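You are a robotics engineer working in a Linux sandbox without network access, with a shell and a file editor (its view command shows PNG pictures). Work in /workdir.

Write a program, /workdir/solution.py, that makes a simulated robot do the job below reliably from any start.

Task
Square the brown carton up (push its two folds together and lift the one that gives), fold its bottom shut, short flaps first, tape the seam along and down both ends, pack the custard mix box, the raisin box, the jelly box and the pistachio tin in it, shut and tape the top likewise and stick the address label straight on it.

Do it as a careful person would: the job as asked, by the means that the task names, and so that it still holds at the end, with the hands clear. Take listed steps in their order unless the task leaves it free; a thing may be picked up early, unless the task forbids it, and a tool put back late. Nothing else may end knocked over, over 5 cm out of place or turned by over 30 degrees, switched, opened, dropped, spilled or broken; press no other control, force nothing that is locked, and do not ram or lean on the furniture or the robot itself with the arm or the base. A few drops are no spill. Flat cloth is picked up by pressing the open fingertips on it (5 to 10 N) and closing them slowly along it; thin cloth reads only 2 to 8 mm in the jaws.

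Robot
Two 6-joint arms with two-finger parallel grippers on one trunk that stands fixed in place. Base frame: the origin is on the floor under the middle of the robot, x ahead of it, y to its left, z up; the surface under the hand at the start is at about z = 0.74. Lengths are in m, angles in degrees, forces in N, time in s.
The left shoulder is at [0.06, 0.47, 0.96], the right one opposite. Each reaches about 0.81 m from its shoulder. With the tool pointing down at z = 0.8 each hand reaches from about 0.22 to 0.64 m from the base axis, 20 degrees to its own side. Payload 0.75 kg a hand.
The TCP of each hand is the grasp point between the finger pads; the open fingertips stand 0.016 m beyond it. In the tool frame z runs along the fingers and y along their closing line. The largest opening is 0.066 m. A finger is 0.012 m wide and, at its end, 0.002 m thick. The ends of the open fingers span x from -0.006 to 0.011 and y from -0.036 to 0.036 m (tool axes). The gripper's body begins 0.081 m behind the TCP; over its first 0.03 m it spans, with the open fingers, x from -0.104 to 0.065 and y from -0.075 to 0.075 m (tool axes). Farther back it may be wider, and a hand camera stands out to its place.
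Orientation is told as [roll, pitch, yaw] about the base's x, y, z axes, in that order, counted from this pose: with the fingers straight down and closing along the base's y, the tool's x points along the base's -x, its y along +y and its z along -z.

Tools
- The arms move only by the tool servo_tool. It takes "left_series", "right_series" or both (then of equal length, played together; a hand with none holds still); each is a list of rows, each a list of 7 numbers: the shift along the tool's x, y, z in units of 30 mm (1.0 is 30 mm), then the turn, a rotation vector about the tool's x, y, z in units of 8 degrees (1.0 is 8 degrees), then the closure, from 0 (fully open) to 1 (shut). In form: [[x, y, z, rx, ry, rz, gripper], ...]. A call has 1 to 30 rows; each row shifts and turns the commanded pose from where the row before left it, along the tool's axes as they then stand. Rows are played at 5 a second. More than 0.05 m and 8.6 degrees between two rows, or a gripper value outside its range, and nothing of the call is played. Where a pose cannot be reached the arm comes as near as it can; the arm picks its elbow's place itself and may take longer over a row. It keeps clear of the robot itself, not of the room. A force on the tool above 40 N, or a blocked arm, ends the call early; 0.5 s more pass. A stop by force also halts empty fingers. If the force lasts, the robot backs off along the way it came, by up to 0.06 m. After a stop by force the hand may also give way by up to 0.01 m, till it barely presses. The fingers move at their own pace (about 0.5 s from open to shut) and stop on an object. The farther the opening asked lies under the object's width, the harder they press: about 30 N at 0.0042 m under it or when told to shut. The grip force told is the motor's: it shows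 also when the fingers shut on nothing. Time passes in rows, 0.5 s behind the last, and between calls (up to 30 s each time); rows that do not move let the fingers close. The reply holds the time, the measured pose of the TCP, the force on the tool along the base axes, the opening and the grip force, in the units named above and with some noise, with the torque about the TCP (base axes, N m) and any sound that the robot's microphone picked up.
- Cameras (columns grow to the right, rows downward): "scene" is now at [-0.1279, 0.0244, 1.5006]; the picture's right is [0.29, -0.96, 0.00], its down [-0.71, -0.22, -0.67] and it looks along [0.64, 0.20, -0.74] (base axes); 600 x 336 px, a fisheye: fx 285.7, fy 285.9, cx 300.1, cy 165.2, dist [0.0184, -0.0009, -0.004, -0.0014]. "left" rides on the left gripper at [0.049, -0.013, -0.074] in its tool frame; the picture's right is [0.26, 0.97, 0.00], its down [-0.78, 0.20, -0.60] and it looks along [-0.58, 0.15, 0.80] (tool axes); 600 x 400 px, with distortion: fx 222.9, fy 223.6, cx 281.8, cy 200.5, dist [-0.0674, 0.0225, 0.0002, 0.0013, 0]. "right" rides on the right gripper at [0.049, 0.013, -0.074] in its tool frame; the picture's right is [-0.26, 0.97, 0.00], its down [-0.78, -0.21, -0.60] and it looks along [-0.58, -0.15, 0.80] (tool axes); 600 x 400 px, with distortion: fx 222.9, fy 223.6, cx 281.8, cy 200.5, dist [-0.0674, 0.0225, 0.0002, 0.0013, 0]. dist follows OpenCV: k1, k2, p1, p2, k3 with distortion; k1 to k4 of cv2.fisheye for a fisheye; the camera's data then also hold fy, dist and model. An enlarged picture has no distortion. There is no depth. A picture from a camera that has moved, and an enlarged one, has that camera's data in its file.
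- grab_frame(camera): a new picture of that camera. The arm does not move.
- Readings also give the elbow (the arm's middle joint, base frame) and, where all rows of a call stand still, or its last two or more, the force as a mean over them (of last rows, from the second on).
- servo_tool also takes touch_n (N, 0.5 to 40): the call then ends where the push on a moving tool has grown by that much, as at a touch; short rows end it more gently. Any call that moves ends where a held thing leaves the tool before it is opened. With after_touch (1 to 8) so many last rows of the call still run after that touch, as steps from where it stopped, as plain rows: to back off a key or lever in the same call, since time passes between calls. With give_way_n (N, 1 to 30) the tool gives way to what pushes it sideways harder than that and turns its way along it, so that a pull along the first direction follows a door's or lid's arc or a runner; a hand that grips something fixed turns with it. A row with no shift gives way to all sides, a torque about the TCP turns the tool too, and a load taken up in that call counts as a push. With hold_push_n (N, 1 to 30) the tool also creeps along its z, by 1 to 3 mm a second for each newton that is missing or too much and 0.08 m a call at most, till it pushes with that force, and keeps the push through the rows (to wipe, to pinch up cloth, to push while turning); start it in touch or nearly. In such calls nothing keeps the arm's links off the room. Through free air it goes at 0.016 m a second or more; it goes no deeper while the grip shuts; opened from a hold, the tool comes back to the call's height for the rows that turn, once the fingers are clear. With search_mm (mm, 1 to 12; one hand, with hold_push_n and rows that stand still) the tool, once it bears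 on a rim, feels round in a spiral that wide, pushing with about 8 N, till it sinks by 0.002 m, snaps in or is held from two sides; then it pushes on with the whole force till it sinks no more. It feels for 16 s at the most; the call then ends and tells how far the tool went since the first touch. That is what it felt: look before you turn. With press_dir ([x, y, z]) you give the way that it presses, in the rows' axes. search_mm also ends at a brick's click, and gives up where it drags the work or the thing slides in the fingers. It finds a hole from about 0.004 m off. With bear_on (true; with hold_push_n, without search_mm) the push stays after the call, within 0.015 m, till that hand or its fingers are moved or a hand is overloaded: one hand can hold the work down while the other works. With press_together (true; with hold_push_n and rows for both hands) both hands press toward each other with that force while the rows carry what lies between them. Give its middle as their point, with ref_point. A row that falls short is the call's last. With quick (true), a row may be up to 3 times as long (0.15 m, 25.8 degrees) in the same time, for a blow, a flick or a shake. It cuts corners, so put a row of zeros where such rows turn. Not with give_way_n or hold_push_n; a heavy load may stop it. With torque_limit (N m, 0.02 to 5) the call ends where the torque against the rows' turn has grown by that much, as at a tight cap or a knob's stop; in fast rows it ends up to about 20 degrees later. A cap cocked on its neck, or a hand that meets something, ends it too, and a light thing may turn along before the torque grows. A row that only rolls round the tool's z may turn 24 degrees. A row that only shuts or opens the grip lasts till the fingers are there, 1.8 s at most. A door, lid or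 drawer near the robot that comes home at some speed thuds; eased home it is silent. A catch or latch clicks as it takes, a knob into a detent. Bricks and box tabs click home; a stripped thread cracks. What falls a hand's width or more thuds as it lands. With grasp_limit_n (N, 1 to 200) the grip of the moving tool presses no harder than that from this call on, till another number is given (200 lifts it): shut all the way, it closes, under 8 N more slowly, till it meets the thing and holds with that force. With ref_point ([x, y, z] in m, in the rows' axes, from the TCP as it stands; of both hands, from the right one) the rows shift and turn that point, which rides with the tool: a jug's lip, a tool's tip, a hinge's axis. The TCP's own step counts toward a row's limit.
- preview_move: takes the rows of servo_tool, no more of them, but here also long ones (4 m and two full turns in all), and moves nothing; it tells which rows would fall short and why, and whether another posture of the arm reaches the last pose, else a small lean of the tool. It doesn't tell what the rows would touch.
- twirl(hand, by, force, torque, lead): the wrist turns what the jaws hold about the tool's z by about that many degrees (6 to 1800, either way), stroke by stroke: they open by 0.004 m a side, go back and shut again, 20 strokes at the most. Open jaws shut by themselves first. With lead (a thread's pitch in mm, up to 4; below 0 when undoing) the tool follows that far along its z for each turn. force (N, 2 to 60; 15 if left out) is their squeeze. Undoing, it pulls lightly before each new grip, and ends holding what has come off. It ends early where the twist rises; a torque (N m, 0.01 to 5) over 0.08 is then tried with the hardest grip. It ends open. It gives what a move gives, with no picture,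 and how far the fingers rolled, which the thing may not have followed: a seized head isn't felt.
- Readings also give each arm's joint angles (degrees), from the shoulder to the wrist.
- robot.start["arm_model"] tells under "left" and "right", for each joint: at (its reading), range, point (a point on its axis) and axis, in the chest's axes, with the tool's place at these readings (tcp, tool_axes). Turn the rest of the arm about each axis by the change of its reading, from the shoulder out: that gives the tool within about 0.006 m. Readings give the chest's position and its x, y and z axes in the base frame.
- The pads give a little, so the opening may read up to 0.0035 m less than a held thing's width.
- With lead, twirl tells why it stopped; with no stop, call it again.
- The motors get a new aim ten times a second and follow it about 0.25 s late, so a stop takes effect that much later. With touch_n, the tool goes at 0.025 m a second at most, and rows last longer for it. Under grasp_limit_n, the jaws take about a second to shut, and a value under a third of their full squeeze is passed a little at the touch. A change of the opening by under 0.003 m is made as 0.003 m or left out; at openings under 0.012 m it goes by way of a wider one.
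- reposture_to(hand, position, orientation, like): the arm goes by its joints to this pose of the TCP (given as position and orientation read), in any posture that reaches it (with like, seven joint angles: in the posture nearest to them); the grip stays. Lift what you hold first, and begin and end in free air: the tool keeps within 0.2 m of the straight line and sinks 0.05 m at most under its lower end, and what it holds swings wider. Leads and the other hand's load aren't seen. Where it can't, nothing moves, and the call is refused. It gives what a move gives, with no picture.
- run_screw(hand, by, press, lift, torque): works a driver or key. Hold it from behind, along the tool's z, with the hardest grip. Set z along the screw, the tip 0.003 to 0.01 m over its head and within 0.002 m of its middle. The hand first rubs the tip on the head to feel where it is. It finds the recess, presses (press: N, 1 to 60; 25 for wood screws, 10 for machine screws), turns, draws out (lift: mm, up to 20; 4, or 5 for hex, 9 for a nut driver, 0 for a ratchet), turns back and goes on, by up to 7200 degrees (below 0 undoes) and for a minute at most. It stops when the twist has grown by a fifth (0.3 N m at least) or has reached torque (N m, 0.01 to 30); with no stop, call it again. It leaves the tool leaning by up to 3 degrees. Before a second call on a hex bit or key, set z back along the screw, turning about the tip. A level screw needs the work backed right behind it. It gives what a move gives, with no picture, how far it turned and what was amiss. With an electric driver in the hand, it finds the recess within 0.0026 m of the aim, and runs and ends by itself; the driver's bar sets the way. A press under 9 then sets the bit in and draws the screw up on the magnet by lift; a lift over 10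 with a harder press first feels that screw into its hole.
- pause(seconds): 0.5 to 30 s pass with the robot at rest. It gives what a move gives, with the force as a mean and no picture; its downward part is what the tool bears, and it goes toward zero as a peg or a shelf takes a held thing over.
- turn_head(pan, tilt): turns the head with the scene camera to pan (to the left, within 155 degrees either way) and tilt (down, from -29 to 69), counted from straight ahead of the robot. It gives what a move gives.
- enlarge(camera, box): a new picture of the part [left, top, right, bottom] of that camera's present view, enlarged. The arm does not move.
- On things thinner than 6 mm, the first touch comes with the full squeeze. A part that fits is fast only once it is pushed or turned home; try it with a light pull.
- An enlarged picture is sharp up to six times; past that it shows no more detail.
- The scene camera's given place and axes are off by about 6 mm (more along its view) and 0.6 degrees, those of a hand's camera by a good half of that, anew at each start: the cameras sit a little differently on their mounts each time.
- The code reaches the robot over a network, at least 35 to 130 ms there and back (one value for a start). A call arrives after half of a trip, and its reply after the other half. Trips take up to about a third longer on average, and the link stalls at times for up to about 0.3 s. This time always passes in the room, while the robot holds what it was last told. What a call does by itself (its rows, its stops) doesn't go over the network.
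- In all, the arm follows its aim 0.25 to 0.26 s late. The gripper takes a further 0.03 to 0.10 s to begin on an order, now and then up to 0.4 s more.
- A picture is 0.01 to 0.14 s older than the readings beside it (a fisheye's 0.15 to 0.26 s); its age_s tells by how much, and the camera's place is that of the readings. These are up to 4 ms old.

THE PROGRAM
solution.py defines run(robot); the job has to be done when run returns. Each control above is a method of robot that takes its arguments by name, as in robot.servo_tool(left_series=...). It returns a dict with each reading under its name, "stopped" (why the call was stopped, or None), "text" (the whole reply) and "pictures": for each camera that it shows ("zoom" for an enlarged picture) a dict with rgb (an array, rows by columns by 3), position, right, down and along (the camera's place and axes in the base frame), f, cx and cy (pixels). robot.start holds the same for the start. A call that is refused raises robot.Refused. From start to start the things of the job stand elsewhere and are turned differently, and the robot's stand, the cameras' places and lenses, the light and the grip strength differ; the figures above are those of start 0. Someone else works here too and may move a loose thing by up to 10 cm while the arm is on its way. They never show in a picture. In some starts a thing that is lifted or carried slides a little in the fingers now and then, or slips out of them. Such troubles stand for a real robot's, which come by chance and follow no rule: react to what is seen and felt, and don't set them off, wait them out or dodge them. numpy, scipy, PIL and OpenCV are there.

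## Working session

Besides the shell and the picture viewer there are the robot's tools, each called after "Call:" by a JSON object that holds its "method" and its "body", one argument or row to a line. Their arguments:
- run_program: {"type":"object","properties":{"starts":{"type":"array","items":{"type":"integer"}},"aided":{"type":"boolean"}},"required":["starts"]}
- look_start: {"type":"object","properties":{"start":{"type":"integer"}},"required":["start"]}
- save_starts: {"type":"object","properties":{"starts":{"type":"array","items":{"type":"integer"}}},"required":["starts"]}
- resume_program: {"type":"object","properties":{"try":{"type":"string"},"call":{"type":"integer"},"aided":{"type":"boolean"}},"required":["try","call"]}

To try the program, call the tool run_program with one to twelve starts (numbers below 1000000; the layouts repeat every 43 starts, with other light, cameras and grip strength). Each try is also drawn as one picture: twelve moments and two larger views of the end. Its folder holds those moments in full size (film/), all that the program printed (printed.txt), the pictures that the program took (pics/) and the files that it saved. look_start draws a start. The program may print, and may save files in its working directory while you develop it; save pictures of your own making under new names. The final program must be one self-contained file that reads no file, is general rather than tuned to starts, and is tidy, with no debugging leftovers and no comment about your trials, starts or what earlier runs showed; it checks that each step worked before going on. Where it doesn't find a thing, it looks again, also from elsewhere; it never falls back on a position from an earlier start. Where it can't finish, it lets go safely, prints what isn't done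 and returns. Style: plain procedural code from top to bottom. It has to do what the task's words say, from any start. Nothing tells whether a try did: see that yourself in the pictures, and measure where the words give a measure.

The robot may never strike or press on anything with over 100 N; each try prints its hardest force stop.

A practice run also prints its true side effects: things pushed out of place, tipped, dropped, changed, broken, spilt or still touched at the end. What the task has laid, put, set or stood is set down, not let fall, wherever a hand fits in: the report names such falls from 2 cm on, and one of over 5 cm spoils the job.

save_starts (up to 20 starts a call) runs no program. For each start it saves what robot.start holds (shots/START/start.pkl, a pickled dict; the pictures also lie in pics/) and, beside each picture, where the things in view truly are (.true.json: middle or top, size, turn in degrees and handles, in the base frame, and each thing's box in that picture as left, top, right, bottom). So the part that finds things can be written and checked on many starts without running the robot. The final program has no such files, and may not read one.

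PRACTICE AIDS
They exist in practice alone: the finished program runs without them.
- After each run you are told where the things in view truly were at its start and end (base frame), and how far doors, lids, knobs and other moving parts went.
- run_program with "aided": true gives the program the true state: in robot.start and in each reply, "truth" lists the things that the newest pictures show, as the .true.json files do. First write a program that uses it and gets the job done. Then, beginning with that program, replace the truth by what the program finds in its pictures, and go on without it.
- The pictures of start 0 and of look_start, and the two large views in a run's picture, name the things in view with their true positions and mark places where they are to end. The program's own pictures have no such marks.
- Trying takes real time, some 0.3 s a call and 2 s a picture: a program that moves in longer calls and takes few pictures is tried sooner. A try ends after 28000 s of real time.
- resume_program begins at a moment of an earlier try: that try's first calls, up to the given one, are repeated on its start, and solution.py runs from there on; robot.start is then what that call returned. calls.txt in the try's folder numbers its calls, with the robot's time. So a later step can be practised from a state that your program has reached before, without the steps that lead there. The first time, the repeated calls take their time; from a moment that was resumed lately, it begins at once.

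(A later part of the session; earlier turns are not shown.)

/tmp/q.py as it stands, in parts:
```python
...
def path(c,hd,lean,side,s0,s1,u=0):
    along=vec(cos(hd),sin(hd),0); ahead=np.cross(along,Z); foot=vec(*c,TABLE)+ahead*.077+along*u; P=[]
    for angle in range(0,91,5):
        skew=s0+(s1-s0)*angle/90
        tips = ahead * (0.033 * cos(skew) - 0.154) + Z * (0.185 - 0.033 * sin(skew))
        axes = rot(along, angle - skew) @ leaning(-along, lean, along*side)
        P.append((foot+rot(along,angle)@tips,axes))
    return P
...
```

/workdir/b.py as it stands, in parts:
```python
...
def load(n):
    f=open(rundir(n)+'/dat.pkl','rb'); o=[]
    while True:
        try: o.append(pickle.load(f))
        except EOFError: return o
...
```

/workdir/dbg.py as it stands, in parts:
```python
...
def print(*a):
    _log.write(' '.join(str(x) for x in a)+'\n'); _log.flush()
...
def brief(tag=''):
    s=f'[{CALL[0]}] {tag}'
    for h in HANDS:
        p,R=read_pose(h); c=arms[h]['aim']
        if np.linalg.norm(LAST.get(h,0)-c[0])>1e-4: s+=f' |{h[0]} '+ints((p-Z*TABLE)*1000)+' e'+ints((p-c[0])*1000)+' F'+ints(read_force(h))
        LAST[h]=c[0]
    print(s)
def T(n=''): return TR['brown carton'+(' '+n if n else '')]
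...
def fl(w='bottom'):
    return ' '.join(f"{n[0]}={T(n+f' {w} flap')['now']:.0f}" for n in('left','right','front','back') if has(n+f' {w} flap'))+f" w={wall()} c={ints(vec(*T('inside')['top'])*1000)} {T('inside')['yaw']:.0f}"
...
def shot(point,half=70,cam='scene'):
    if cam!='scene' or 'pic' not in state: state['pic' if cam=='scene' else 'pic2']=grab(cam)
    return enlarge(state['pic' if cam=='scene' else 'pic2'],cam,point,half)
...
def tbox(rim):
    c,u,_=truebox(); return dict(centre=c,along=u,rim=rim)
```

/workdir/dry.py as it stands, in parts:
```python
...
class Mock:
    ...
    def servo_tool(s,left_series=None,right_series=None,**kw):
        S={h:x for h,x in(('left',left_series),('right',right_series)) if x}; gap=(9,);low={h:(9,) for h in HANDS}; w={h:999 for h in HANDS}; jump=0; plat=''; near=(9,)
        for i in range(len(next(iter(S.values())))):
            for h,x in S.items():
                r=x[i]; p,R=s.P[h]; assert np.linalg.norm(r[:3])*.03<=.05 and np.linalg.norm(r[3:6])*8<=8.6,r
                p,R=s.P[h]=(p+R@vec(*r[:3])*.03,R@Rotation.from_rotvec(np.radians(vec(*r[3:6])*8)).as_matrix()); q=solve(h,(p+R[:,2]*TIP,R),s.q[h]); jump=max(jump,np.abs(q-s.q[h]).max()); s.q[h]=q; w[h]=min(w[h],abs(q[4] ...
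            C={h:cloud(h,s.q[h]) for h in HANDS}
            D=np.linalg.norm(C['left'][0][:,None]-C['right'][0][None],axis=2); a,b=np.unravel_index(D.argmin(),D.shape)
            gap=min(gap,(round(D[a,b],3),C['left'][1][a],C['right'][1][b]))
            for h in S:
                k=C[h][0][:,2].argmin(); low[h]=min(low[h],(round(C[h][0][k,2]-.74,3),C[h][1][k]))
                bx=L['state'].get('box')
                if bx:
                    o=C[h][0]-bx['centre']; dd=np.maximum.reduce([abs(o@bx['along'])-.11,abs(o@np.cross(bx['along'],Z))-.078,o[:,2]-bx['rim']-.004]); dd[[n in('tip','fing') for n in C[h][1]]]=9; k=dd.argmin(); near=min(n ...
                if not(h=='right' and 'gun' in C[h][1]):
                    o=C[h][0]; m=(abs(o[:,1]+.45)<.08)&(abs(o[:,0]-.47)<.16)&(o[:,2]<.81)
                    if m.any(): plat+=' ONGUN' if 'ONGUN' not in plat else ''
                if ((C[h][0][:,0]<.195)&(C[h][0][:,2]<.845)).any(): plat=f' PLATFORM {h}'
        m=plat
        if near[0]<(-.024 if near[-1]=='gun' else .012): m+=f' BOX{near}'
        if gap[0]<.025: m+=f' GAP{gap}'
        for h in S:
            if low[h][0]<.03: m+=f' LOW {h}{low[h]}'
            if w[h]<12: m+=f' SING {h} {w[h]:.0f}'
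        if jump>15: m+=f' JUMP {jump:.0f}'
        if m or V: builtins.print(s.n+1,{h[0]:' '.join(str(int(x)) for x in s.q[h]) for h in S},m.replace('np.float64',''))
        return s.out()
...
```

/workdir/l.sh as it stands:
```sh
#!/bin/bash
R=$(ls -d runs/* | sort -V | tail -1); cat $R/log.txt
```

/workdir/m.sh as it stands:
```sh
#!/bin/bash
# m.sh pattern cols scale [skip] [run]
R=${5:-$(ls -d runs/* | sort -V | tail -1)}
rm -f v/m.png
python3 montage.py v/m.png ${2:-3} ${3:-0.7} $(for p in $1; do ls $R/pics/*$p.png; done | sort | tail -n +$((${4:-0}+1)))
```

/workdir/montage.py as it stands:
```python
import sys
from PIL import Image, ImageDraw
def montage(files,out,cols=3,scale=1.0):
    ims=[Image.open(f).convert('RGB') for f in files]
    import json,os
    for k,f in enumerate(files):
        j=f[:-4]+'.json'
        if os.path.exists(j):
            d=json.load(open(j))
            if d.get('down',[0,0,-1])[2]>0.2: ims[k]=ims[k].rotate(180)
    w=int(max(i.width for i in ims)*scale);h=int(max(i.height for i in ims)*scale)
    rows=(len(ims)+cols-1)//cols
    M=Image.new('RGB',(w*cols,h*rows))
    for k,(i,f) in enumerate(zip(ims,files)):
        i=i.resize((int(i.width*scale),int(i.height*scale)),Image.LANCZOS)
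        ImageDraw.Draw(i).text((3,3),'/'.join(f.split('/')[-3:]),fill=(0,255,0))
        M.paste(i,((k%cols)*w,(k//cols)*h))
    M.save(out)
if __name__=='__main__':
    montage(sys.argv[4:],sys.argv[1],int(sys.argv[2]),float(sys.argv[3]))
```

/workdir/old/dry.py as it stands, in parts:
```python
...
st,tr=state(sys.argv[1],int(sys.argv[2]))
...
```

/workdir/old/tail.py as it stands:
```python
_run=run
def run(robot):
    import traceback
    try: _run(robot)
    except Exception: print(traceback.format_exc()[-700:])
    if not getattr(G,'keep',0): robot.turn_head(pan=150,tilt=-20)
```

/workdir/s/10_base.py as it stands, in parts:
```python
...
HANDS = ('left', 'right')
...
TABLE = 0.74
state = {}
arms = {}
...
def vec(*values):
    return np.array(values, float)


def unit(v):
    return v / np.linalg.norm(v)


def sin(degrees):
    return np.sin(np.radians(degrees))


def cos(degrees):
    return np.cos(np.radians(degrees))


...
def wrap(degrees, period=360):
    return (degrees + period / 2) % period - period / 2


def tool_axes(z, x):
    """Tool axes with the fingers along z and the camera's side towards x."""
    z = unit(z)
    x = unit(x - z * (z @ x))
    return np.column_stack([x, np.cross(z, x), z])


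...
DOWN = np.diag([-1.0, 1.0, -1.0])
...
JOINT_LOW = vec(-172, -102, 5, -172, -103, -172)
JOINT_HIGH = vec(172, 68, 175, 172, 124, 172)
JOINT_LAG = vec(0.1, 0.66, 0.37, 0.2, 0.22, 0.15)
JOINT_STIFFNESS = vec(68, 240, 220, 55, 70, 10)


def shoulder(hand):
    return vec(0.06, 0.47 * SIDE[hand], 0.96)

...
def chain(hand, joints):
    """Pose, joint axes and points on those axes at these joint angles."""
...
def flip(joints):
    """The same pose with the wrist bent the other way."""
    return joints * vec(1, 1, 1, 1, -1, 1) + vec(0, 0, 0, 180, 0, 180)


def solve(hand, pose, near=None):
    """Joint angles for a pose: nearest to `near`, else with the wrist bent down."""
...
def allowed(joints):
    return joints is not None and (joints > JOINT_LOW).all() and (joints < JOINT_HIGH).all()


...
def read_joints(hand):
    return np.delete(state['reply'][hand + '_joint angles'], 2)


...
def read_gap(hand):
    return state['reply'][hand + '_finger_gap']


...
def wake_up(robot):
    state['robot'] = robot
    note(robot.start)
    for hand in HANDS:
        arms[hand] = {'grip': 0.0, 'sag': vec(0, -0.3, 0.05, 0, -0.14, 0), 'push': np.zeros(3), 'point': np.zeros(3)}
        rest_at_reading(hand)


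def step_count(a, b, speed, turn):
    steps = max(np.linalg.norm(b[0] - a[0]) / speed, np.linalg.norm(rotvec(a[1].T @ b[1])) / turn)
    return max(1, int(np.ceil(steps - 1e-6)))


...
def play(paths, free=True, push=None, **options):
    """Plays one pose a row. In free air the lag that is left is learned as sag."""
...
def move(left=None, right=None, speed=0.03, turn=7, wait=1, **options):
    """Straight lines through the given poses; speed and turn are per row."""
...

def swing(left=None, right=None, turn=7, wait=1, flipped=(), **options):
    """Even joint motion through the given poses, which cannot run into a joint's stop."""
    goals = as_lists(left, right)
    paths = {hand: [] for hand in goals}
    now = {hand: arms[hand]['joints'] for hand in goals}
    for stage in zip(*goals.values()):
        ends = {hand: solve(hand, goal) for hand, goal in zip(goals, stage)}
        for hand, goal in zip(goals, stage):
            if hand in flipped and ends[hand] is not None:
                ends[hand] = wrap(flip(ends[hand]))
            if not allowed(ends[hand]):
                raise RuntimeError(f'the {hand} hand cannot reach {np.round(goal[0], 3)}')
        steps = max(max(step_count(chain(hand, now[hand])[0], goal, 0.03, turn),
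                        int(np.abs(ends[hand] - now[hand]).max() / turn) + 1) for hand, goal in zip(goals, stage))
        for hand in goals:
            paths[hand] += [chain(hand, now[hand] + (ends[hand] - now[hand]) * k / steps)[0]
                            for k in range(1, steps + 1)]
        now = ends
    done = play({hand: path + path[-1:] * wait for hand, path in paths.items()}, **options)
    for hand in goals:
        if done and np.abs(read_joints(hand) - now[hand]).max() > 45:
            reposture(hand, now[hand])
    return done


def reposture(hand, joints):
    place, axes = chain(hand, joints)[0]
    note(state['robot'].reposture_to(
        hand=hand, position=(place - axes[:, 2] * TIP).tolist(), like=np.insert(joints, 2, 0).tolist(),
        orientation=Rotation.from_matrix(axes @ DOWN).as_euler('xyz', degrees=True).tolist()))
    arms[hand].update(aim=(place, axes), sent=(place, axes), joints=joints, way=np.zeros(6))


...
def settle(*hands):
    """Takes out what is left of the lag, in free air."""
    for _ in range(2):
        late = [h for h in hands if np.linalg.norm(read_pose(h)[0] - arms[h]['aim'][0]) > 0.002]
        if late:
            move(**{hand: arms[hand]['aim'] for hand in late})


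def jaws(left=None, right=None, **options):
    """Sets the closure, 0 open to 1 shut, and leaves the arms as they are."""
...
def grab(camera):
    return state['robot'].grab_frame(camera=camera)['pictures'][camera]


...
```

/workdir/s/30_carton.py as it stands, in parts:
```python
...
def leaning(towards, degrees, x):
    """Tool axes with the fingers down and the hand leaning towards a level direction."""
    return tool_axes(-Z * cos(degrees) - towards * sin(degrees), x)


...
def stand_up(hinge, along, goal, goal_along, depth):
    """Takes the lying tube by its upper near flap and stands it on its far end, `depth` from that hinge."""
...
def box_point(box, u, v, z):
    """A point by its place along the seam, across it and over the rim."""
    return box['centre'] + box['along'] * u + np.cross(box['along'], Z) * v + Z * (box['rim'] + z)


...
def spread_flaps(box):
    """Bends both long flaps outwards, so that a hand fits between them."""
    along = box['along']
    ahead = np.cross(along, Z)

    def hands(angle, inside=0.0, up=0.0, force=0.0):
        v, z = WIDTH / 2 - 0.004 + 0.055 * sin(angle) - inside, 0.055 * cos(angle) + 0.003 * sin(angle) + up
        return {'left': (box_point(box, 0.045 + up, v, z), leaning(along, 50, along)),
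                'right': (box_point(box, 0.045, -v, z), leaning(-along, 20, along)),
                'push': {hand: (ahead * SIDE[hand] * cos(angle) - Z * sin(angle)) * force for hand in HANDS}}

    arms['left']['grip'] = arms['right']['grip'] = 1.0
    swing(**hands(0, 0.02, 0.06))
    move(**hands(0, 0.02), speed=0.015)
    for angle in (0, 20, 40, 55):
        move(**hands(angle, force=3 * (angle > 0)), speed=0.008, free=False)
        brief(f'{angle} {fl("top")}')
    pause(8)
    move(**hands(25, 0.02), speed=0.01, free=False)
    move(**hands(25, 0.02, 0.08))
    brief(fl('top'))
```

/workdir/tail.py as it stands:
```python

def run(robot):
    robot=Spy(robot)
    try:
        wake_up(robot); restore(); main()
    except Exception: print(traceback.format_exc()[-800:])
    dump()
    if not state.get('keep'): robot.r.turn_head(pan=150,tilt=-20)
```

Call:
{"method": "resume_program", "body": {
  "try": "059_start19",
  "call": 162,
  "aided": true
}}

```text
start 19: the program ran to its end; ended at 344 s after 9 calls; force stops 0; side effects: none; picture: runs/060_start19/film.png
truly, at the start (base frame, m): brown carton middle [0.397, -0.025, 0.742], turned -90.0 degrees; custard mix box middle [0.288, 0.195, 0.771], turned -87.0 degrees; brown carton inside top [0.35, -0.025, 0.818], turned -90.0 degrees; raisin box middle [0.398, 0.19, 0.765], turned -87.0 degrees; jelly box middle [0.398, 0.31, 0.764], turned -3.0 degrees; pistachio tin middle [0.288, 0.32, 0.771], turned -90.0 degrees; address label middle [0.572, 0.2, 0.815], turned -90.0 degrees; brown carton left bottom flap middle [0.31, 0.005, 0.748], turned to 0.0 degrees (shut 90.0, open 0.0); brown carton front bottom flap middle [0.306, -0.025, 0.742], turned to 0.0 degrees (shut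 90.0, open 0.0); brown carton left wall middle [0.397, 0.005, 0.748], turned to 2.0 degrees (shut 90.0, open 0.0); brown carton back bottom flap middle [0.306, -0.175, 0.751], turned to 0.0 degrees (shut 90.0, open 0.0); brown carton back wall middle [0.397, -0.175, 0.751], turned to 178.0 degrees (shut 90.0, open 0.0); brown carton left top flap middle [0.485, 0.005, 0.748], turned to 0.0 degrees (shut 90.0, open 0.0); brown carton front top flap middle [0.489, -0.025, 0.742], turned to 0.0 degrees (shut 90.0, open 0.0); brown carton back top flap middle [0.489, -0.175, 0.751], turned to 0.0 degrees (shut 90.0, open 0.0); goods board middle [0.348, 0.25, 0.745], turned -90.0 degrees
truly, at the end (base frame, m): brown carton middle [0.396, -0.144, 0.895], turned -58.0 degrees; custard mix box middle [0.288, 0.195, 0.771], turned -87.0 degrees; raisin box middle [0.398, 0.19, 0.765], turned -87.0 degrees; jelly box middle [0.398, 0.31, 0.764], turned -3.0 degrees; pistachio tin middle [0.288, 0.32, 0.771], turned -90.0 degrees; address label middle [0.572, 0.2, 0.815], turned -90.0 degrees; brown carton front top flap middle [0.318, -0.192, 0.895], turned to 1.4 degrees (shut 90.0, open 0.0); brown carton left top flap middle [0.266, -0.099, 0.819], turned to -0.0 degrees (shut 90.0, open 0.0); brown carton left wall middle [0.34, -0.053, 0.818], turned to 90.1 degrees (shut 90.0, open 0.0); brown carton right top flap middle [0.377, -0.28, 0.819], turned to 1.5 degrees (shut 90.0, open 0.0); brown carton back top flap middle [0.318, -0.192, 0.743], turned to 1.2 degrees (shut 90.0, open 0.0); brown carton left bottom flap middle [0.402, -0.059, 0.818], turned to 89.8 degrees (shut 90.0, open 0.0); brown carton front bottom flap middle [0.441, -0.116, 0.857], turned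 to 90.1 degrees (shut 90.0, open 0.0); brown carton right wall middle [0.452, -0.235, 0.818], turned to 90.1 degrees (shut 90.0, open 0.0); brown carton back wall middle [0.396, -0.144, 0.742], turned to 89.9 degrees (shut 90.0, open 0.0); brown carton right bottom flap middle [0.474, -0.176, 0.819], turned to 89.8 degrees (shut 90.0, open 0.0)
truly, parts that move: brown carton left bottom flap turns from 90 (shut) to 0 (open) degrees: 0 at the start, 0 to 89.8 on the way, 89.8 at the end; brown carton front bottom flap turns from 90 (shut) to 0 (open) degrees: 0 at the start, 0 to 90.1 on the way, 90.1 at the end; brown carton left wall turns from 90 (shut) to 0 (open) degrees: 2 at the start, 2 to 90.1 on the way, 90.1 at the end; brown carton back bottom flap turns from 90 (shut) to 0 (open) degrees: 0 at the start, 0 to 0 on the way, 0 at the end; brown carton back wall turns from 90 (shut) to 0 (open) degrees: 178 at the start, 89.9 to 178 on the way, 89.9 at the end; brown carton left top flap turns from 90 (shut) to 0 (open) degrees: 0 at the start, 0 to 0 on the way, -0 at the end; brown carton front top flap turns from 90 (shut) to 0 (open) degrees: 0 at the start, 0 to 13 on the way, 1.4 at the end; brown carton back top flap turns from 90 (shut) to 0 (open) degrees: 0 at the start, 0 to 1.3 on the way, 1.2 at the end
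```

```bash
cd /workdir; ./l.sh; ./m.sh "_zoom _right" 2 0.8
```

```text
   T {'name': 'brown carton front top flap', 'centre': [0.318, -0.192, 0.895], 'handles': [[0.293, -0.208, 0.894]], 'axis': [0.53, -0.85, 0.0], 'pivot': [0.351, -0.172, 0.895], 'now': 1.4}
```

View /workdir/v/m.png

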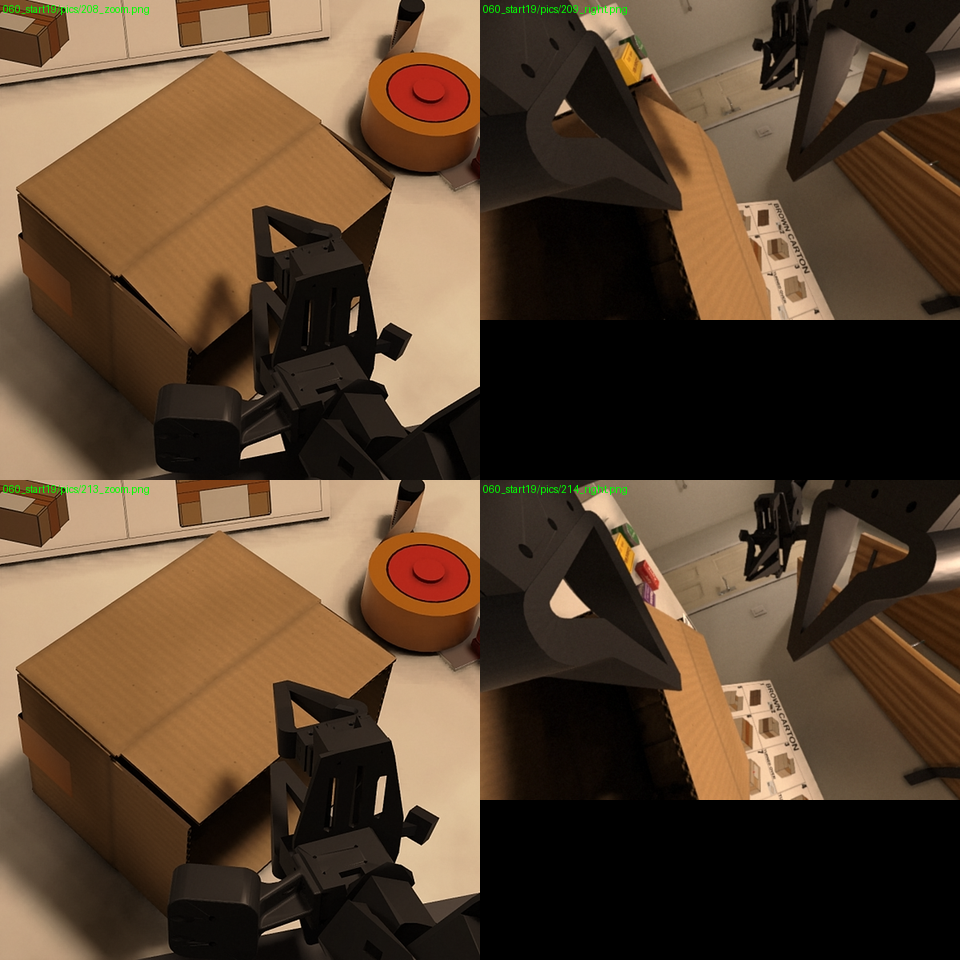

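```bash
cd /workdir; python3 - <<'E'
s=open('s/10_base.py').read()
i=s.index("def swing("); j=s.index("def reposture(")
s=s[:i]+'''def clears(hand, joints):
    """Whether the hand and its load pass over the things on the table."""
    place, axes = chain(hand, joints)[0]
    points = place + np.vstack([OUTLINE, arms[hand]['load']]) @ axes.T
    middle, radius, top = state['heap']
    near = np.linalg.norm((points - middle)[:, :2], axis=1) < radius
    return (points[:, 2] > TABLE + np.where(near, max(top + 0.025, 0.11), 0.11)).all()


def swing(left=None, right=None, turn=7, wait=1, flipped=(), **options):
    """Even joint motion to the given poses: up, over the things on the table and down."""
    goals = {hand: goal for hand, goal in zip(HANDS, (left, right)) if goal is not None}
    ends, paths = {}, {}
    for hand, goal in goals.items():
        end = solve(hand, goal)
        ends[hand] = wrap(flip(end)) if hand in flipped and end is not None else end
        if not allowed(ends[hand]):
            raise RuntimeError(f'the {hand} hand cannot reach {np.round(goal[0], 3)}')
    steps = max(max(step_count(arms[hand]['aim'], goal, 0.03, turn),
                    int(np.abs(ends[hand] - arms[hand]['joints']).max() / turn) + 1) for hand, goal in goals.items())
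    lift = vec(0, -1.5, 0, 0, 0, 0)
    for hand in goals:
        line = np.linspace(arms[hand]['joints'], ends[hand], steps + 1)
        need = np.array([next((k for k in range(30) if clears(hand, q + lift * k) or not allowed(q + lift * (k + 1))), 30)
                         for q in line])
        need = (need[None] - np.abs(np.arange(steps + 1)[None] - np.arange(steps + 1)[:, None])).max(1)
        route = [line[0] + lift * k for k in range(2, need[0], 2)] + list(line + need[:, None] * lift)
        paths[hand] = [chain(hand, q)[0] for q in route + [line[-1] + lift * k for k in range(need[-1] - 1, -1, -2)]]
        paths[hand].append(goals[hand])
    longest = max(len(path) for path in paths.values()) + wait - 1
    done = play({hand: path + path[-1:] * (longest - len(path)) for hand, path in paths.items()}, **options)
    for hand in goals:
        if done and np.abs(read_joints(hand) - ends[hand]).max() > 45:
            reposture(hand, ends[hand])
    return done


'''+s[j:]
s=s.replace("JOINT_STIFFNESS = vec(68, 240, 220, 55, 70, 10)\n","""JOINT_STIFFNESS = vec(68, 240, 220, 55, 70, 10)
OUTLINE = np.array([(x, side * y, z) for side in (-1, 1) for x, y, z in (
    (0, 0.036, 0), (0.066, 0.025, -0.086), (0.066, 0.025, -0.116), (0, 0.08, -0.097), (0, 0.08, -0.141),
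    (-0.106, 0.025, -0.097), (-0.106, 0.025, -0.166), (0.03, 0.03, -0.25), (-0.03, 0.03, -0.25))])
""")
s=s.replace("""        arms[hand] = {'grip': 0.0, 'sag': vec(0, -0.3, 0.05, 0, -0.14, 0), 'push': np.zeros(3), 'point': np.zeros(3)}
""","""        arms[hand] = {'grip': 0.0, 'sag': vec(0, -0.3, 0.05, 0, -0.14, 0), 'push': np.zeros(3),
                      'point': np.zeros(3), 'load': np.zeros((1, 3))}
""").replace("    state['robot'] = robot\n","    state.update(robot=robot, heap=(np.zeros(3), 0, 0))\n")
open('s/10_base.py','w').write(s)
E
cat > x/a.py <<'E'
def main():
    w=T('front top flap'); u=unit(vec(*w['axis'][:2],0)); u*=np.sign(u[1])
    g=vec(.385,-.225,TABLE); t=vec(cos(120),sin(120),0)
    state['heap']=(vec(*w['pivot']),.17,.16)
    stand_up(vec(*w['pivot']),u,g,t,.11); grab('scene'); brief(fl('top'))
    box=tbox(.11) if 'DRY' not in globals() else dict(centre=g,along=t,rim=.11)
    state['heap']=(g,.17,.19)
    tr('top flap'); spread_flaps(box); shot(g+Z*.1,70)
E
./b.py g,a 57 19; V=1 python3 dry.py | tail -22
```

```text
resume 057_start19 159
1 {'r': '65 0 119 -44 77 58'} 
2 {'r': '86 -3 134 -88 73 40'} 
3 {'r': '86 15 138 -94 74 63'} 
4 {'r': '68 22 131 -110 66 65'} 
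5 {'r': '68 22 131 -110 66 65'} 
6 {'r': '35 31 76 0 74 -84'}  JUMP 19
7 {'r': '35 32 76 0 72 -84'} 
8 {'r': '35 32 76 0 72 -84'} 
9 {'r': '35 28 65 0 87 -84'} 
11 {'l': '61 30 75 -3 24 3', 'r': '33 1 106 20 72 86'} 
12 {'l': '61 47 55 -2 26 3', 'r': '33 5 112 22 61 82'} 
13 {'l': '59 47 55 0 26 -1', 'r': '33 2 117 22 60 82'} 
14 {'l': '55 48 56 4 26 -5', 'r': '34 0 121 22 60 79'} 
15 {'l': '54 49 56 7 25 -9', 'r': '34 -2 126 23 58 79'} 
16 {'l': '53 50 56 9 24 -12', 'r': '34 -2 129 23 55 78'} 
18 {'l': '59 48 56 1 25 -1', 'r': '33 2 118 23 60 81'} 
19 {'l': '59 26 79 1 23 -2', 'r': '33 -3 108 20 74 88'} 
dry ok
```

Call:
{"method": "resume_program", "body": {
  "try": "057_start19",
  "call": 159,
  "aided": true
}}

```text
start 19: the program ran to its end; ended at 382 s after 22 calls; force stops 0; side effects: none; picture: runs/061_start19/film.png
truly, at the start (base frame, m): brown carton middle [0.397, -0.025, 0.742], turned -90.0 degrees; custard mix box middle [0.288, 0.195, 0.771], turned -87.0 degrees; brown carton inside top [0.35, -0.025, 0.818], turned -90.0 degrees; raisin box middle [0.398, 0.19, 0.765], turned -87.0 degrees; jelly box middle [0.398, 0.31, 0.764], turned -3.0 degrees; pistachio tin middle [0.288, 0.32, 0.771], turned -90.0 degrees; address label middle [0.572, 0.2, 0.815], turned -90.0 degrees; brown carton left bottom flap middle [0.31, 0.005, 0.748], turned to 0.0 degrees (shut 90.0, open 0.0); brown carton front bottom flap middle [0.306, -0.025, 0.742], turned to 0.0 degrees (shut 90.0, open 0.0); brown carton left wall middle [0.397, 0.005, 0.748], turned to 2.0 degrees (shut 90.0, open 0.0); brown carton back bottom flap middle [0.306, -0.175, 0.751], turned to 0.0 degrees (shut 90.0, open 0.0); brown carton back wall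 middle [0.397, -0.175, 0.751], turned to 178.0 degrees (shut 90.0, open 0.0); brown carton left top flap middle [0.485, 0.005, 0.748], turned to 0.0 degrees (shut 90.0, open 0.0); brown carton front top flap middle [0.489, -0.025, 0.742], turned to 0.0 degrees (shut 90.0, open 0.0); brown carton back top flap middle [0.489, -0.175, 0.751], turned to 0.0 degrees (shut 90.0, open 0.0); goods board middle [0.348, 0.25, 0.745], turned -90.0 degrees
truly, at the end (base frame, m): brown carton middle [0.458, -0.173, 0.795], turned -60.0 degrees; brown carton inside top [0.391, -0.211, 0.748], turned -60.0 degrees; brown carton back top flap middle [0.309, -0.258, 0.882], turned to -26.9 degrees (shut 90.0, open 0.0); brown carton left top flap middle [0.338, -0.118, 0.882], turned to -0.1 degrees (shut 90.0, open 0.0); brown carton front top flap middle [0.464, -0.17, 0.886], turned to -10.7 degrees (shut 90.0, open 0.0); brown carton left wall middle [0.338, -0.118, 0.795], turned to 90.0 degrees (shut 90.0, open 0.0); brown carton back wall middle [0.324, -0.249, 0.795], turned to 90.0 degrees (shut 90.0, open 0.0); brown carton right top flap middle [0.444, -0.304, 0.882], turned to 0.0 degrees (shut 90.0, open 0.0); brown carton left bottom flap middle [0.357, -0.152, 0.745], turned to 89.7 degrees (shut 90.0, open 0.0); brown carton back bottom flap middle [0.357, -0.23, 0.742], turned to 90.0 degrees (shut 90.0, open 0.0); brown carton right wall middle [0.444, -0.304, 0.795], turned to 90.0 degrees (shut 90.0, open 0.0); brown carton front bottom flap middle [0.425, -0.192, 0.742], turned to 90.0 degrees (shut 90.0, open 0.0); brown carton right bottom flap middle [0.425, -0.271, 0.745], turned to 89.7 degrees (shut 90.0, open 0.0); red tape gun middle [0.478, -0.43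, 0.769], turned 16.0 degrees; carton leaflet middle [0.748, -0.16, 0.873], turned -90.0 degrees
truly, parts that move: brown carton left bottom flap turns from 90 (shut) to 0 (open) degrees: 0 at the start, 0 to 89.7 on the way, 89.7 at the end; brown carton front bottom flap turns from 90 (shut) to 0 (open) degrees: 0 at the start, 0 to 90.1 on the way, 90 at the end; brown carton left wall turns from 90 (shut) to 0 (open) degrees: 2 at the start, 2 to 90 on the way, 90 at the end; brown carton back bottom flap turns from 90 (shut) to 0 (open) degrees: 0 at the start, 0 to 90 on the way, 90 at the end; brown carton back wall turns from 90 (shut) to 0 (open) degrees: 178 at the start, 90 to 178 on the way, 90 at the end; brown carton left top flap turns from 90 (shut) to 0 (open) degrees: 0 at the start, -0.1 to 3.1 on the way, -0.1 at the end; brown carton front top flap turns from 90 (shut) to 0 (open) degrees: 0 at the start, -23.1 to 0.8 on the way, -10.7 at the end; brown carton back top flap turns from 90 (shut) to 0 (open) degrees: 0 at the start, -49.4 to 1 on the way, -26.9 at the end
```

```bash
cd /workdir; ./l.sh; ./m.sh _zoom 1 0.8
```

```text
[5] pinch 0.003 |l 344,16,260 e-2,1,4 F1,-2,0 |r 380,-158,163 e1,1,4 F-2,-3,6
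[10] l=-0 r=0 f=-0 b=1 w=90.0 c=380,-212,748 -63 |r 454,-185,214 e-1,0,-3 F1,1,-3
   T {'name': 'brown carton front top flap', 'centre': [0.449, -0.177, 0.886], 'handles': [[0.449, -0.176, 0.916]], 'axis': [0.45, -0.89, 0.0], 'pivot': [0.448, -0.177, 0.848], 'now': -0.5}
   T {'name': 'brown carton right top flap', 'centre': [0.428, -0.307, 0.882], 'handles': [[0.428, -0.307, 0.912]], 'axis': [-0.89, -0.45, 0.0], 'pivot': [0.428, -0.307, 0.844], 'now': 0.0}
   T {'name': 'brown carton left top flap', 'centre': [0.331, -0.116, 0.882], 'handles': [[0.331, -0.116, 0.912]], 'axis': [0.89, 0.45, 0.0], 'pivot': [0.331, -0.116, 0.844], 'now': -0.0}
   T {'name': 'brown carton back top flap', 'centre': [0.312, -0.246, 0.886], 'handles': [[0.312, -0.246, 0.916]], 'axis': [-0.45, 0.89, 0.0], 'pivot': [0.311, -0.246, 0.848], 'now': 1.0}
[13] 0 l=-0 r=0 f=-4 b=-5 w=90.0 c=380,-212,748 -63 |l 413,-146,164 e-10,-7,-1 F-3,3,0 |r 297,-204,165 e1,0,0 F6,3,-1
[14] 20 l=-0 r=0 f=-15 b=-20 w=90.0 c=380,-212,748 -63 |l 427,-139,164 e-13,-8,1 F-7,2,2 |r 278,-213,163 e-2,0,0 F8,6,-1
[15] 40 l=0 r=0 f=-23 b=-34 w=90.0 c=380,-212,748 -63 |l 436,-137,162 e-18,-13,7 F-10,4,8 |r 264,-220,156 e-1,0,2 F8,4,2
[16] 55 l=3 r=0 f=-23 b=-49 w=90.0 c=380,-212,748 -63 |l 439,-140,162 e-24,-21,18 F-11,3,14 |r 254,-225,147 e-2,0,3 F4,4,6
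[19] l=-0 r=0 f=-11 b=-27 w=90.0 c=380,-212,748 -63 |l 388,-67,237 e-2,0,-4 F3,-6,-1 |r 293,-207,241 e0,-2,0 F1,1,-2
```

View /workdir/v/m.png

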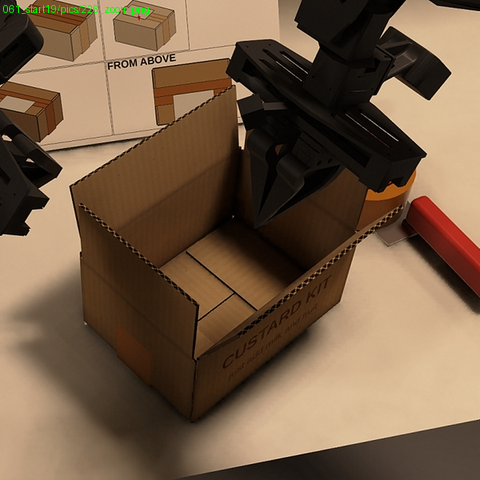

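```bash
cd /workdir; python3 - <<'E'
s=open('s/30_carton.py').read()
s=s.replace("0.055 * sin(angle) - inside, 0.055 * cos(angle)","0.06 * sin(angle) - inside, 0.06 * cos(angle)").replace("box_point(box, 0.045 + up, v, z), leaning(along, 50, along)","box_point(box, 0.066 + up, v, z), leaning(along, 43, along)").replace("box_point(box, 0.045, -v, z)","box_point(box, 0.06, -v, z)").replace("for angle in (0, 20, 40, 55):","for angle in (0, 20, 40, 58):")
open('s/30_carton.py','w').write(s)
E
cat > x/p.py <<'E'
GOODS={'custard mix box':(.095,.052,.042),'pistachio tin':(.055,.055,.043),'jelly box':(.078,.05,.028),'raisin box':(.072,.046,.03)}
def item(n):
    t=TR[n]; return vec(*t['centre'])+Z*GOODS[n][2]/2, vec(cos(t['yaw']),sin(t['yaw']),0)
def best(hand,*options):
    def margin(p):
        q=solve(hand,p); return -1 if q is None else min((q-JOINT_LOW).min(),(JOINT_HIGH-q).min(),60)-abs(q[5])/100
    return max(options,key=margin)
def take(hand,n,P,R):
    arms[hand]['grip']=0.
    swing(**{hand:(P+Z*.07,R)}); settle(hand); grab(hand); move(**{hand:(P,R)},speed=.012); jaws(**{hand:1},grasp_limit_n=10); 
    brief(f"take {n} gap={read_gap(hand)} f={state['reply'][hand+'_finger_force']} {TR[n]['centre']}")
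    move(**{hand:(P+Z*.06,R)},speed=.012); arms[hand]['load']=vec([.05,.03,.035],[-.05,.03,.035],[.05,-.03,.035],[-.05,-.03,.035]); grab('scene'); brief(f"up gap={read_gap(hand)} {TR[n]['centre']} {TR[n]['tilt']}")
def give(hand,n,P,R,up=.06,c=0.):
    swing(**{hand:(P+Z*up,R)}); settle(hand); move(**{hand:(P+Z*.02,R)},speed=.015); move(**{hand:(P,R)},speed=.006,free=False); brief(f"down {TR[n]['centre']} {fl('top')}")
    jaws(**{hand:c}); arms[hand]['load']=np.zeros((1,3)); move(**{hand:(P+Z*up,R)},speed=.015); grab('scene'); brief(f"left {TR[n]['centre']} {TR[n]['yaw']} {TR[n]['tilt']}")
def pack(n,u,base):
    L,W,H=GOODS[n]; D=.016; top,a=item(n); spot=vec(.255,-.03,TABLE+H)
    if 'tin' in n: a=X
    P,R=best('left',*[(top-Z*D,tool_axes(-Z,a*s)) for s in(1,-1)]); take('left',n,P,R)
    P,R=best('left',*[(spot-Z*D,tool_axes(-Z,X*s)) for s in(1,-1)]); give('left',n,P,R); swing(left=(vec(.3,.25,1.),DOWN)); grab('scene')
    top,a=item(n) if 'DRY' not in globals() else (spot,X)
    if 'tin' in n: a=X
    box=tbox(.11); t=box['along']*np.sign(u)
    P,R=best('right',*[(top-Z*D,tool_axes(-Z,a*s)) for s in(1,-1)]); take('right',n,P,R)
    state['box']=None
    give('right',n,box_point(box,u,0,-.11+.008+base+H-D+.005),tool_axes(-Z,t),up=.2-base)
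E
cat > x/a.py <<'E'
def main():
    box=tbox(.11); g=box['centre']; state['heap']=(g,.17,.19)
    spread_flaps(box); pack('custard mix box',-.04,0); pack('pistachio tin',.04,0); pack('jelly box',-.04,.042); pack('raisin box',.04,.043); swing(right=(vec(.35,-.4,1.05),DOWN)); shot(g+Z*.1,70)
E
./b.py g,p,a 61 10; python3 dry.py | tail -22
```

```text
resume 061_start19 169
27 {'r': '66 39 85 0 54 66'}  LOW right((0.026), 'tip')
44 {'l': '68 49 66 0 64 68'}  LOW left((0.027), 'tip')
45 {'l': '68 49 66 0 64 68'}  LOW left((0.027), 'tip')
52 {'r': '66 39 85 0 54 66'}  LOW right((0.027), 'tip')
53 {'r': '66 39 85 0 54 66'}  LOW right((0.027), 'tip')
64 {'l': '25 24 114 0 40 22'}  LOW left((0.022), 'tip')
65 {'l': '25 24 114 0 40 22'}  LOW left((0.022), 'tip')
70 {'l': '68 50 66 0 62 68'}  PLATFORM left LOW left((0.012), 'tip')
71 {'l': '68 50 66 0 62 68'}  PLATFORM left LOW left((0.012), 'tip')
72 {'l': '68 45 64 0 70 68'}  LOW left((0.027), 'tip')
78 {'r': '66 40 86 0 53 66'}  PLATFORM right LOW right((0.012), 'tip')
79 {'r': '66 40 86 0 53 66'}  PLATFORM right LOW right((0.012), 'tip')
80 {'r': '66 34 84 0 60 66'}  LOW right((0.024), 'tip')
90 {'l': '39 33 98 0 48 -47'}  LOW left((0.024), 'tip')
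91 {'l': '39 33 98 0 48 -47'}  LOW left((0.024), 'tip')
96 {'l': '68 50 66 0 63 68'}  PLATFORM left LOW left((0.014), 'tip')
97 {'l': '68 50 66 0 63 68'}  PLATFORM left LOW left((0.014), 'tip')
98 {'l': '68 44 64 0 70 68'}  LOW left((0.029), 'tip')
104 {'r': '66 40 86 0 53 66'}  PLATFORM right LOW right((0.014), 'tip')
105 {'r': '66 40 86 0 53 66'}  PLATFORM right LOW right((0.014), 'tip')
106 {'r': '66 34 84 0 61 66'}  LOW right((0.026), 'tip')
dry ok
```

```bash
cd /workdir; sed -i 's/spot=vec(.255,-.03,/spot=vec(.29,-.035,/' x/p.py; sed -i "s/if low\[h\]\[0\]<.03:/if low[h][0]<(.03 if low[h][1] not in('tip','fing') else 0):/" dry.py; ./b.py g,p,a 61 10; python3 dry.py | tail -22
```

```text
resume 061_start19 169
2 {'l': '60 42 60 3 33 -4', 'r': '38 6 111 22 60 90'}  GAP((0.023), 'mount', 'rail')
dry ok
```

Call:
{"method": "resume_program", "body": {
  "try": "061_start19",
  "call": 169,
  "aided": true
}}

```text
start 19: the program ran to its end; ended at 414 s after 27 calls; force stops 0; side effects: none; picture: runs/062_start19/film.png
truly, at the start (base frame, m): brown carton middle [0.397, -0.025, 0.742], turned -90.0 degrees; custard mix box middle [0.288, 0.195, 0.771], turned -87.0 degrees; brown carton inside top [0.35, -0.025, 0.818], turned -90.0 degrees; raisin box middle [0.398, 0.19, 0.765], turned -87.0 degrees; jelly box middle [0.398, 0.31, 0.764], turned -3.0 degrees; pistachio tin middle [0.288, 0.32, 0.771], turned -90.0 degrees; address label middle [0.572, 0.2, 0.815], turned -90.0 degrees; brown carton left bottom flap middle [0.31, 0.005, 0.748], turned to 0.0 degrees (shut 90.0, open 0.0); brown carton front bottom flap middle [0.306, -0.025, 0.742], turned to 0.0 degrees (shut 90.0, open 0.0); brown carton left wall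 middle [0.397, 0.005, 0.748], turned to 2.0 degrees (shut 90.0, open 0.0); brown carton back bottom flap middle [0.306, -0.175, 0.751], turned to 0.0 degrees (shut 90.0, open 0.0); brown carton back wall middle [0.397, -0.175, 0.751], turned to 178.0 degrees (shut 90.0, open 0.0); brown carton left top flap middle [0.485, 0.005, 0.748], turned to 0.0 degrees (shut 90.0, open 0.0); brown carton front top flap middle [0.489, -0.025, 0.742], turned to 0.0 degrees (shut 90.0, open 0.0); brown carton back top flap middle [0.489, -0.175, 0.751], turned to 0.0 degrees (shut 90.0, open 0.0); goods board middle [0.348, 0.25, 0.745], turned -90.0 degrees
truly, at the end (base frame, m): brown carton middle [0.44, -0.18, 0.795], turned -61.0 degrees; custard mix box middle [0.31, 0.189, 0.771], turned -85.0 degrees; brown carton inside top [0.373, -0.217, 0.748], turned -61.0 degrees; raisin box middle [0.398, 0.19, 0.765], turned -87.0 degrees; jelly box middle [0.398, 0.31, 0.764], turned -3.0 degrees; address label middle [0.572, 0.2, 0.815], turned -90.0 degrees; brown carton back top flap middle [0.29, -0.263, 0.882], turned to -28.2 degrees (shut 90.0, open 0.0); brown carton left top flap middle [0.321, -0.124, 0.882], turned to 0.1 degrees (shut 90.0, open 0.0); brown carton front top flap middle [0.452, -0.173, 0.884], turned to -19.9 degrees (shut 90.0, open 0.0); brown carton right top flap middle [0.425, -0.31, 0.882], turned to 0.0 degrees (shut 90.0, open 0.0); brown carton back wall middle [0.306, -0.254, 0.795], turned to 90.0 degrees (shut 90.0, open 0.0); brown carton left wall middle [0.321, -0.124, 0.795], turned to 90.0 degrees (shut 90.0, open 0.0); brown carton left bottom flap middle [0.339, -0.157, 0.745], turned to 89.7 degrees (shut 90.0, open 0.0); brown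 carton back bottom flap middle [0.339, -0.236, 0.742], turned to 90.0 degrees (shut 90.0, open 0.0); goods board middle [0.348, 0.25, 0.745], turned -90.0 degrees; brown carton right wall middle [0.425, -0.31, 0.795], turned to 90.0 degrees (shut 90.0, open 0.0)
truly, parts that move: brown carton left bottom flap turns from 90 (shut) to 0 (open) degrees: 0 at the start, 0 to 89.7 on the way, 89.7 at the end; brown carton front bottom flap turns from 90 (shut) to 0 (open) degrees: 0 at the start, 0 to 90.1 on the way, 90 at the end; brown carton left wall turns from 90 (shut) to 0 (open) degrees: 2 at the start, 2 to 90 on the way, 90 at the end; brown carton back bottom flap turns from 90 (shut) to 0 (open) degrees: 0 at the start, 0 to 90 on the way, 90 at the end; brown carton back wall turns from 90 (shut) to 0 (open) degrees: 178 at the start, 90 to 178 on the way, 90 at the end; brown carton left top flap turns from 90 (shut) to 0 (open) degrees: 0 at the start, 0 to 0.1 on the way, 0.1 at the end; brown carton front top flap turns from 90 (shut) to 0 (open) degrees: 0 at the start, -38.5 to 0.8 on the way, -19.9 at the end; brown carton back top flap turns from 90 (shut) to 0 (open) degrees: 0 at the start, -51.5 to 1 on the way, -28.2 at the end
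```

```bash
cd /workdir; ./l.sh; ./m.sh "_zoom _left _right" 3 0.6
```

```text
[3] 0 l=-0 r=0 f=-2 b=-3 w=90.0 c=380,-212,748 -63 |l 407,-124,168 e-6,-3,-2 F-4,4,0 |r 291,-191,171 e2,-1,1 F4,3,1
[4] 20 l=-0 r=0 f=-14 b=-19 w=90.0 c=380,-212,748 -63 |l 421,-118,169 e-11,-6,1 F-7,2,2 |r 269,-201,167 e-2,-1,0 F6,4,-1
[5] 40 l=-0 r=0 f=-32 b=-34 w=90.0 c=380,-212,748 -63 |l 441,-109,161 e-7,-6,3 F-7,3,4 |r 254,-209,160 e-1,0,2 F6,6,2
[6] 58 l=-0 r=0 f=-36 b=-51 w=90.0 c=380,-212,748 -63 |l 442,-112,151 e-16,-14,7 F-7,2,6 |r 243,-215,147 e-1,-1,2 F7,3,4
[9] l=0 r=0 f=-20 b=-28 w=90.0 c=380,-212,748 -63 |l 379,-48,243 e-2,-1,-3 F4,-6,-1 |r 285,-195,247 e0,-2,1 F1,0,-1
[14] take custard mix box gap=0.0187 f=9.5 [0.322, 0.186, 0.77] |l 305,190,51 e17,-5,15 F4,2,23
[16] up gap=0.0 [0.31, 0.189, 0.771] 0 |l 283,196,85 e-5,1,-11 F1,-1,-3
[21] down [0.31, 0.189, 0.771] l=0 r=0 f=-20 b=-28 w=90.0 c=373,-217,748 -61 |l 293,-34,26 e3,1,0 F0,0,2
[24] left [0.31, 0.189, 0.771] -85.0 0 |l 289,-34,80 e-1,1,-6 F0,-1,-2
,0); pack('pistachio tin',.04,0); pack('jelly box',-.04,.042); pack('raisin box',.04,.043); swing(right=(vec(.35,-.4,1.05),DOWN)); shot(g+Z*.1,70)
                       ~~~~^^^^^^^^^^^^^^^^^^^^^^^^^^
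  File "solution.py", line 755, in pack
    P,R=best('right',*[(top-Z*D,tool_axes(-Z,a*s)) for s in(1,-1)]); take('right',n,P,R)
                                                                     ~~~~^^^^^^^^^^^^^^^
  File "solution.py", line 741, in take
    swing(**{hand:(P+Z*.07,R)}); settle(hand); grab(hand); move(**{hand:(P,R)},speed=.012); jaws(**{hand:1},grasp_limit_n=10);
    ~~~~~^^^^^^^^^^^^^^^^^^^^^^
  File "solution.py", line 253, in swing
    raise RuntimeError(f'the {hand} hand cannot reach {np.round(goal[0], 3)}')
RuntimeError: the right hand cannot reach [0.31  0.189 0.846]
ls: cannot access 'runs/062_start19/pics/*_zoom.png': No such file or directory
ls: cannot access 'runs/062_start19/pics/*_right.png': No such file or directory
```

View /workdir/v/m.png

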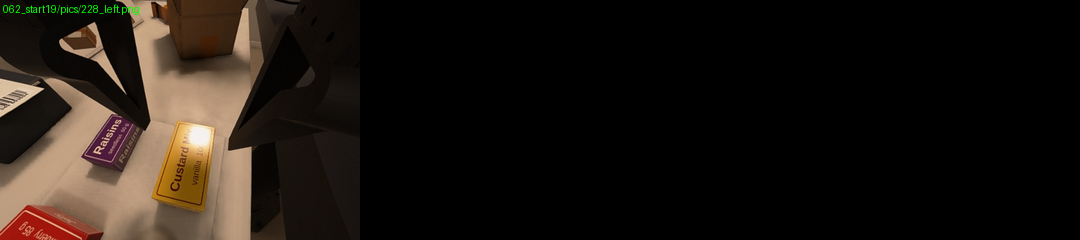

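```bash
cd /workdir; ls runs/062_start19/pics | tail -12 | tr '\n' ' '; echo; cat runs/062_start19/pics/228_left.json | tr -d ' \n' | cut -c1-600; echo; python3 - <<'E'
import json
for c in('left','right'):
    d=json.load(open(f'shots/19/pics/000_{c}.true.json')); print([k for k in d if k!='things'])
    for t in d['things']: print(c,t['name'],t.get('box'),t.get('centre'),t.get('size'))
E
ls old; grep -l -i "offset" old/* | head
```

```text
215_scene.json 215_scene.png 228_left.json 228_left.png 232_scene.json 232_scene.png 240_scene.json 240_scene.png 242_scene.json 242_scene.png 
{"position":[0.2729,0.2435,0.936],"right":[0.9498,0.3127,-0.0011],"down":[0.2502,-0.7581,0.6022],"along":[0.1875,-0.5723,-0.7983],"f":222.9,"cx":281.8,"cy":200.5,"fy":223.6,"dist":[-0.0674,0.0225,0.0002,0.0013,0],"model":"radial","age_s":0.033}

['time_s']
left brown carton [76, 38, 187, 131] [0.397, -0.025, 0.742] [0.21, 0.106, 0.004]
left custard mix box [218, 3, 297, 65] [0.288, 0.195, 0.771] [0.095, 0.052, 0.042]
left brown carton inside None None [0.198, 0.138]
left raisin box [222, 94, 269, 134] [0.398, 0.19, 0.765] [0.072, 0.046, 0.03]
left jelly box [295, 99, 340, 155] [0.398, 0.31, 0.764] [0.078, 0.05, 0.028]
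left pistachio tin [323, 34, 370, 81] [0.288, 0.32, 0.771] [0.055, 0.055, 0.043]
left address label [216, 186, 262, 238] [0.572, 0.2, 0.815] [0.076, 0.114, 0.0]
left brown carton left bottom flap [62, -9, 181, 68] [0.31, 0.005, 0.748] None
left brown carton front bottom flap [58, -9, 182, 65] [0.306, -0.025, 0.742] None
left brown carton left wall [76, 41, 186, 130] [0.397, 0.005, 0.748] None
left brown carton back bottom flap [-52, -21, 74, 41] [0.306, -0.175, 0.751] None
left brown carton back wall [-47, 8, 98, 115] [0.397, -0.175, 0.751] None
left brown carton left top flap [96, 111, 184, 161] [0.485, 0.005, 0.748] None
left brown carton front top flap [94, 112, 184, 162] [0.489, -0.025, 0.742] None
left brown carton back top flap [-39, 88, 107, 155] [0.489, -0.175, 0.751] None
left goods board [210, -9, 385, 160] [0.348, 0.25, 0.745] [0.24, 0.21, 0.01]
['time_s']
right brown carton None [0.397, -0.025, 0.742] [0.21, 0.106, 0.004]
right custard mix box [439, -23, 620, 84] [0.288, 0.195, 0.771] [0.095, 0.052, 0.042]
right brown carton inside None None [0.198, 0.138]
right raisin box [438, 109, 522, 153] [0.398, 0.19, 0.765] [0.072, 0.046, 0.03]
right jelly box [537, 68, 608, 147] [0.398, 0.31, 0.764] [0.078, 0.05, 0.028]
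right pistachio tin None [0.288, 0.32, 0.771] [0.055, 0.055, 0.043]
right address label [464, 229, 514, 276] [0.572, 0.2, 0.815] [0.076, 0.114, 0.0]
right brown carton left bottom flap [246, 54, 378, 156] [0.31, 0.005, 0.748] None
right brown carton front bottom flap [200, 51, 373, 152] [0.306, -0.025, 0.742] None
right brown carton left wall [266, 121, 381, 212] [0.397, 0.005, 0.748] None
right brown carton back bottom flap [100, 95, 263, 193] [0.306, -0.175, 0.751] None
right brown carton back wall [134, 153, 288, 241] [0.397, -0.175, 0.751] None
right brown carton left top flap [289, 191, 383, 245] [0.485, 0.005, 0.748] None
right brown carton front top flap [286, 212, 299, 243] [0.489, -0.025, 0.742] None
right brown carton back top flap [201, 215, 298, 267] [0.489, -0.175, 0.751] None
right goods board [414, -23, 620, 154] [0.348, 0.25, 0.745] [0.24, 0.21, 0.01]
b.sh
c.py
dl.py
dry.py
e1.py
e2.py
e3.py
f1.py
f2.py
fitk.py
g1.py
g2.py
lib.py
sq.py
t1.py
tail.py
```

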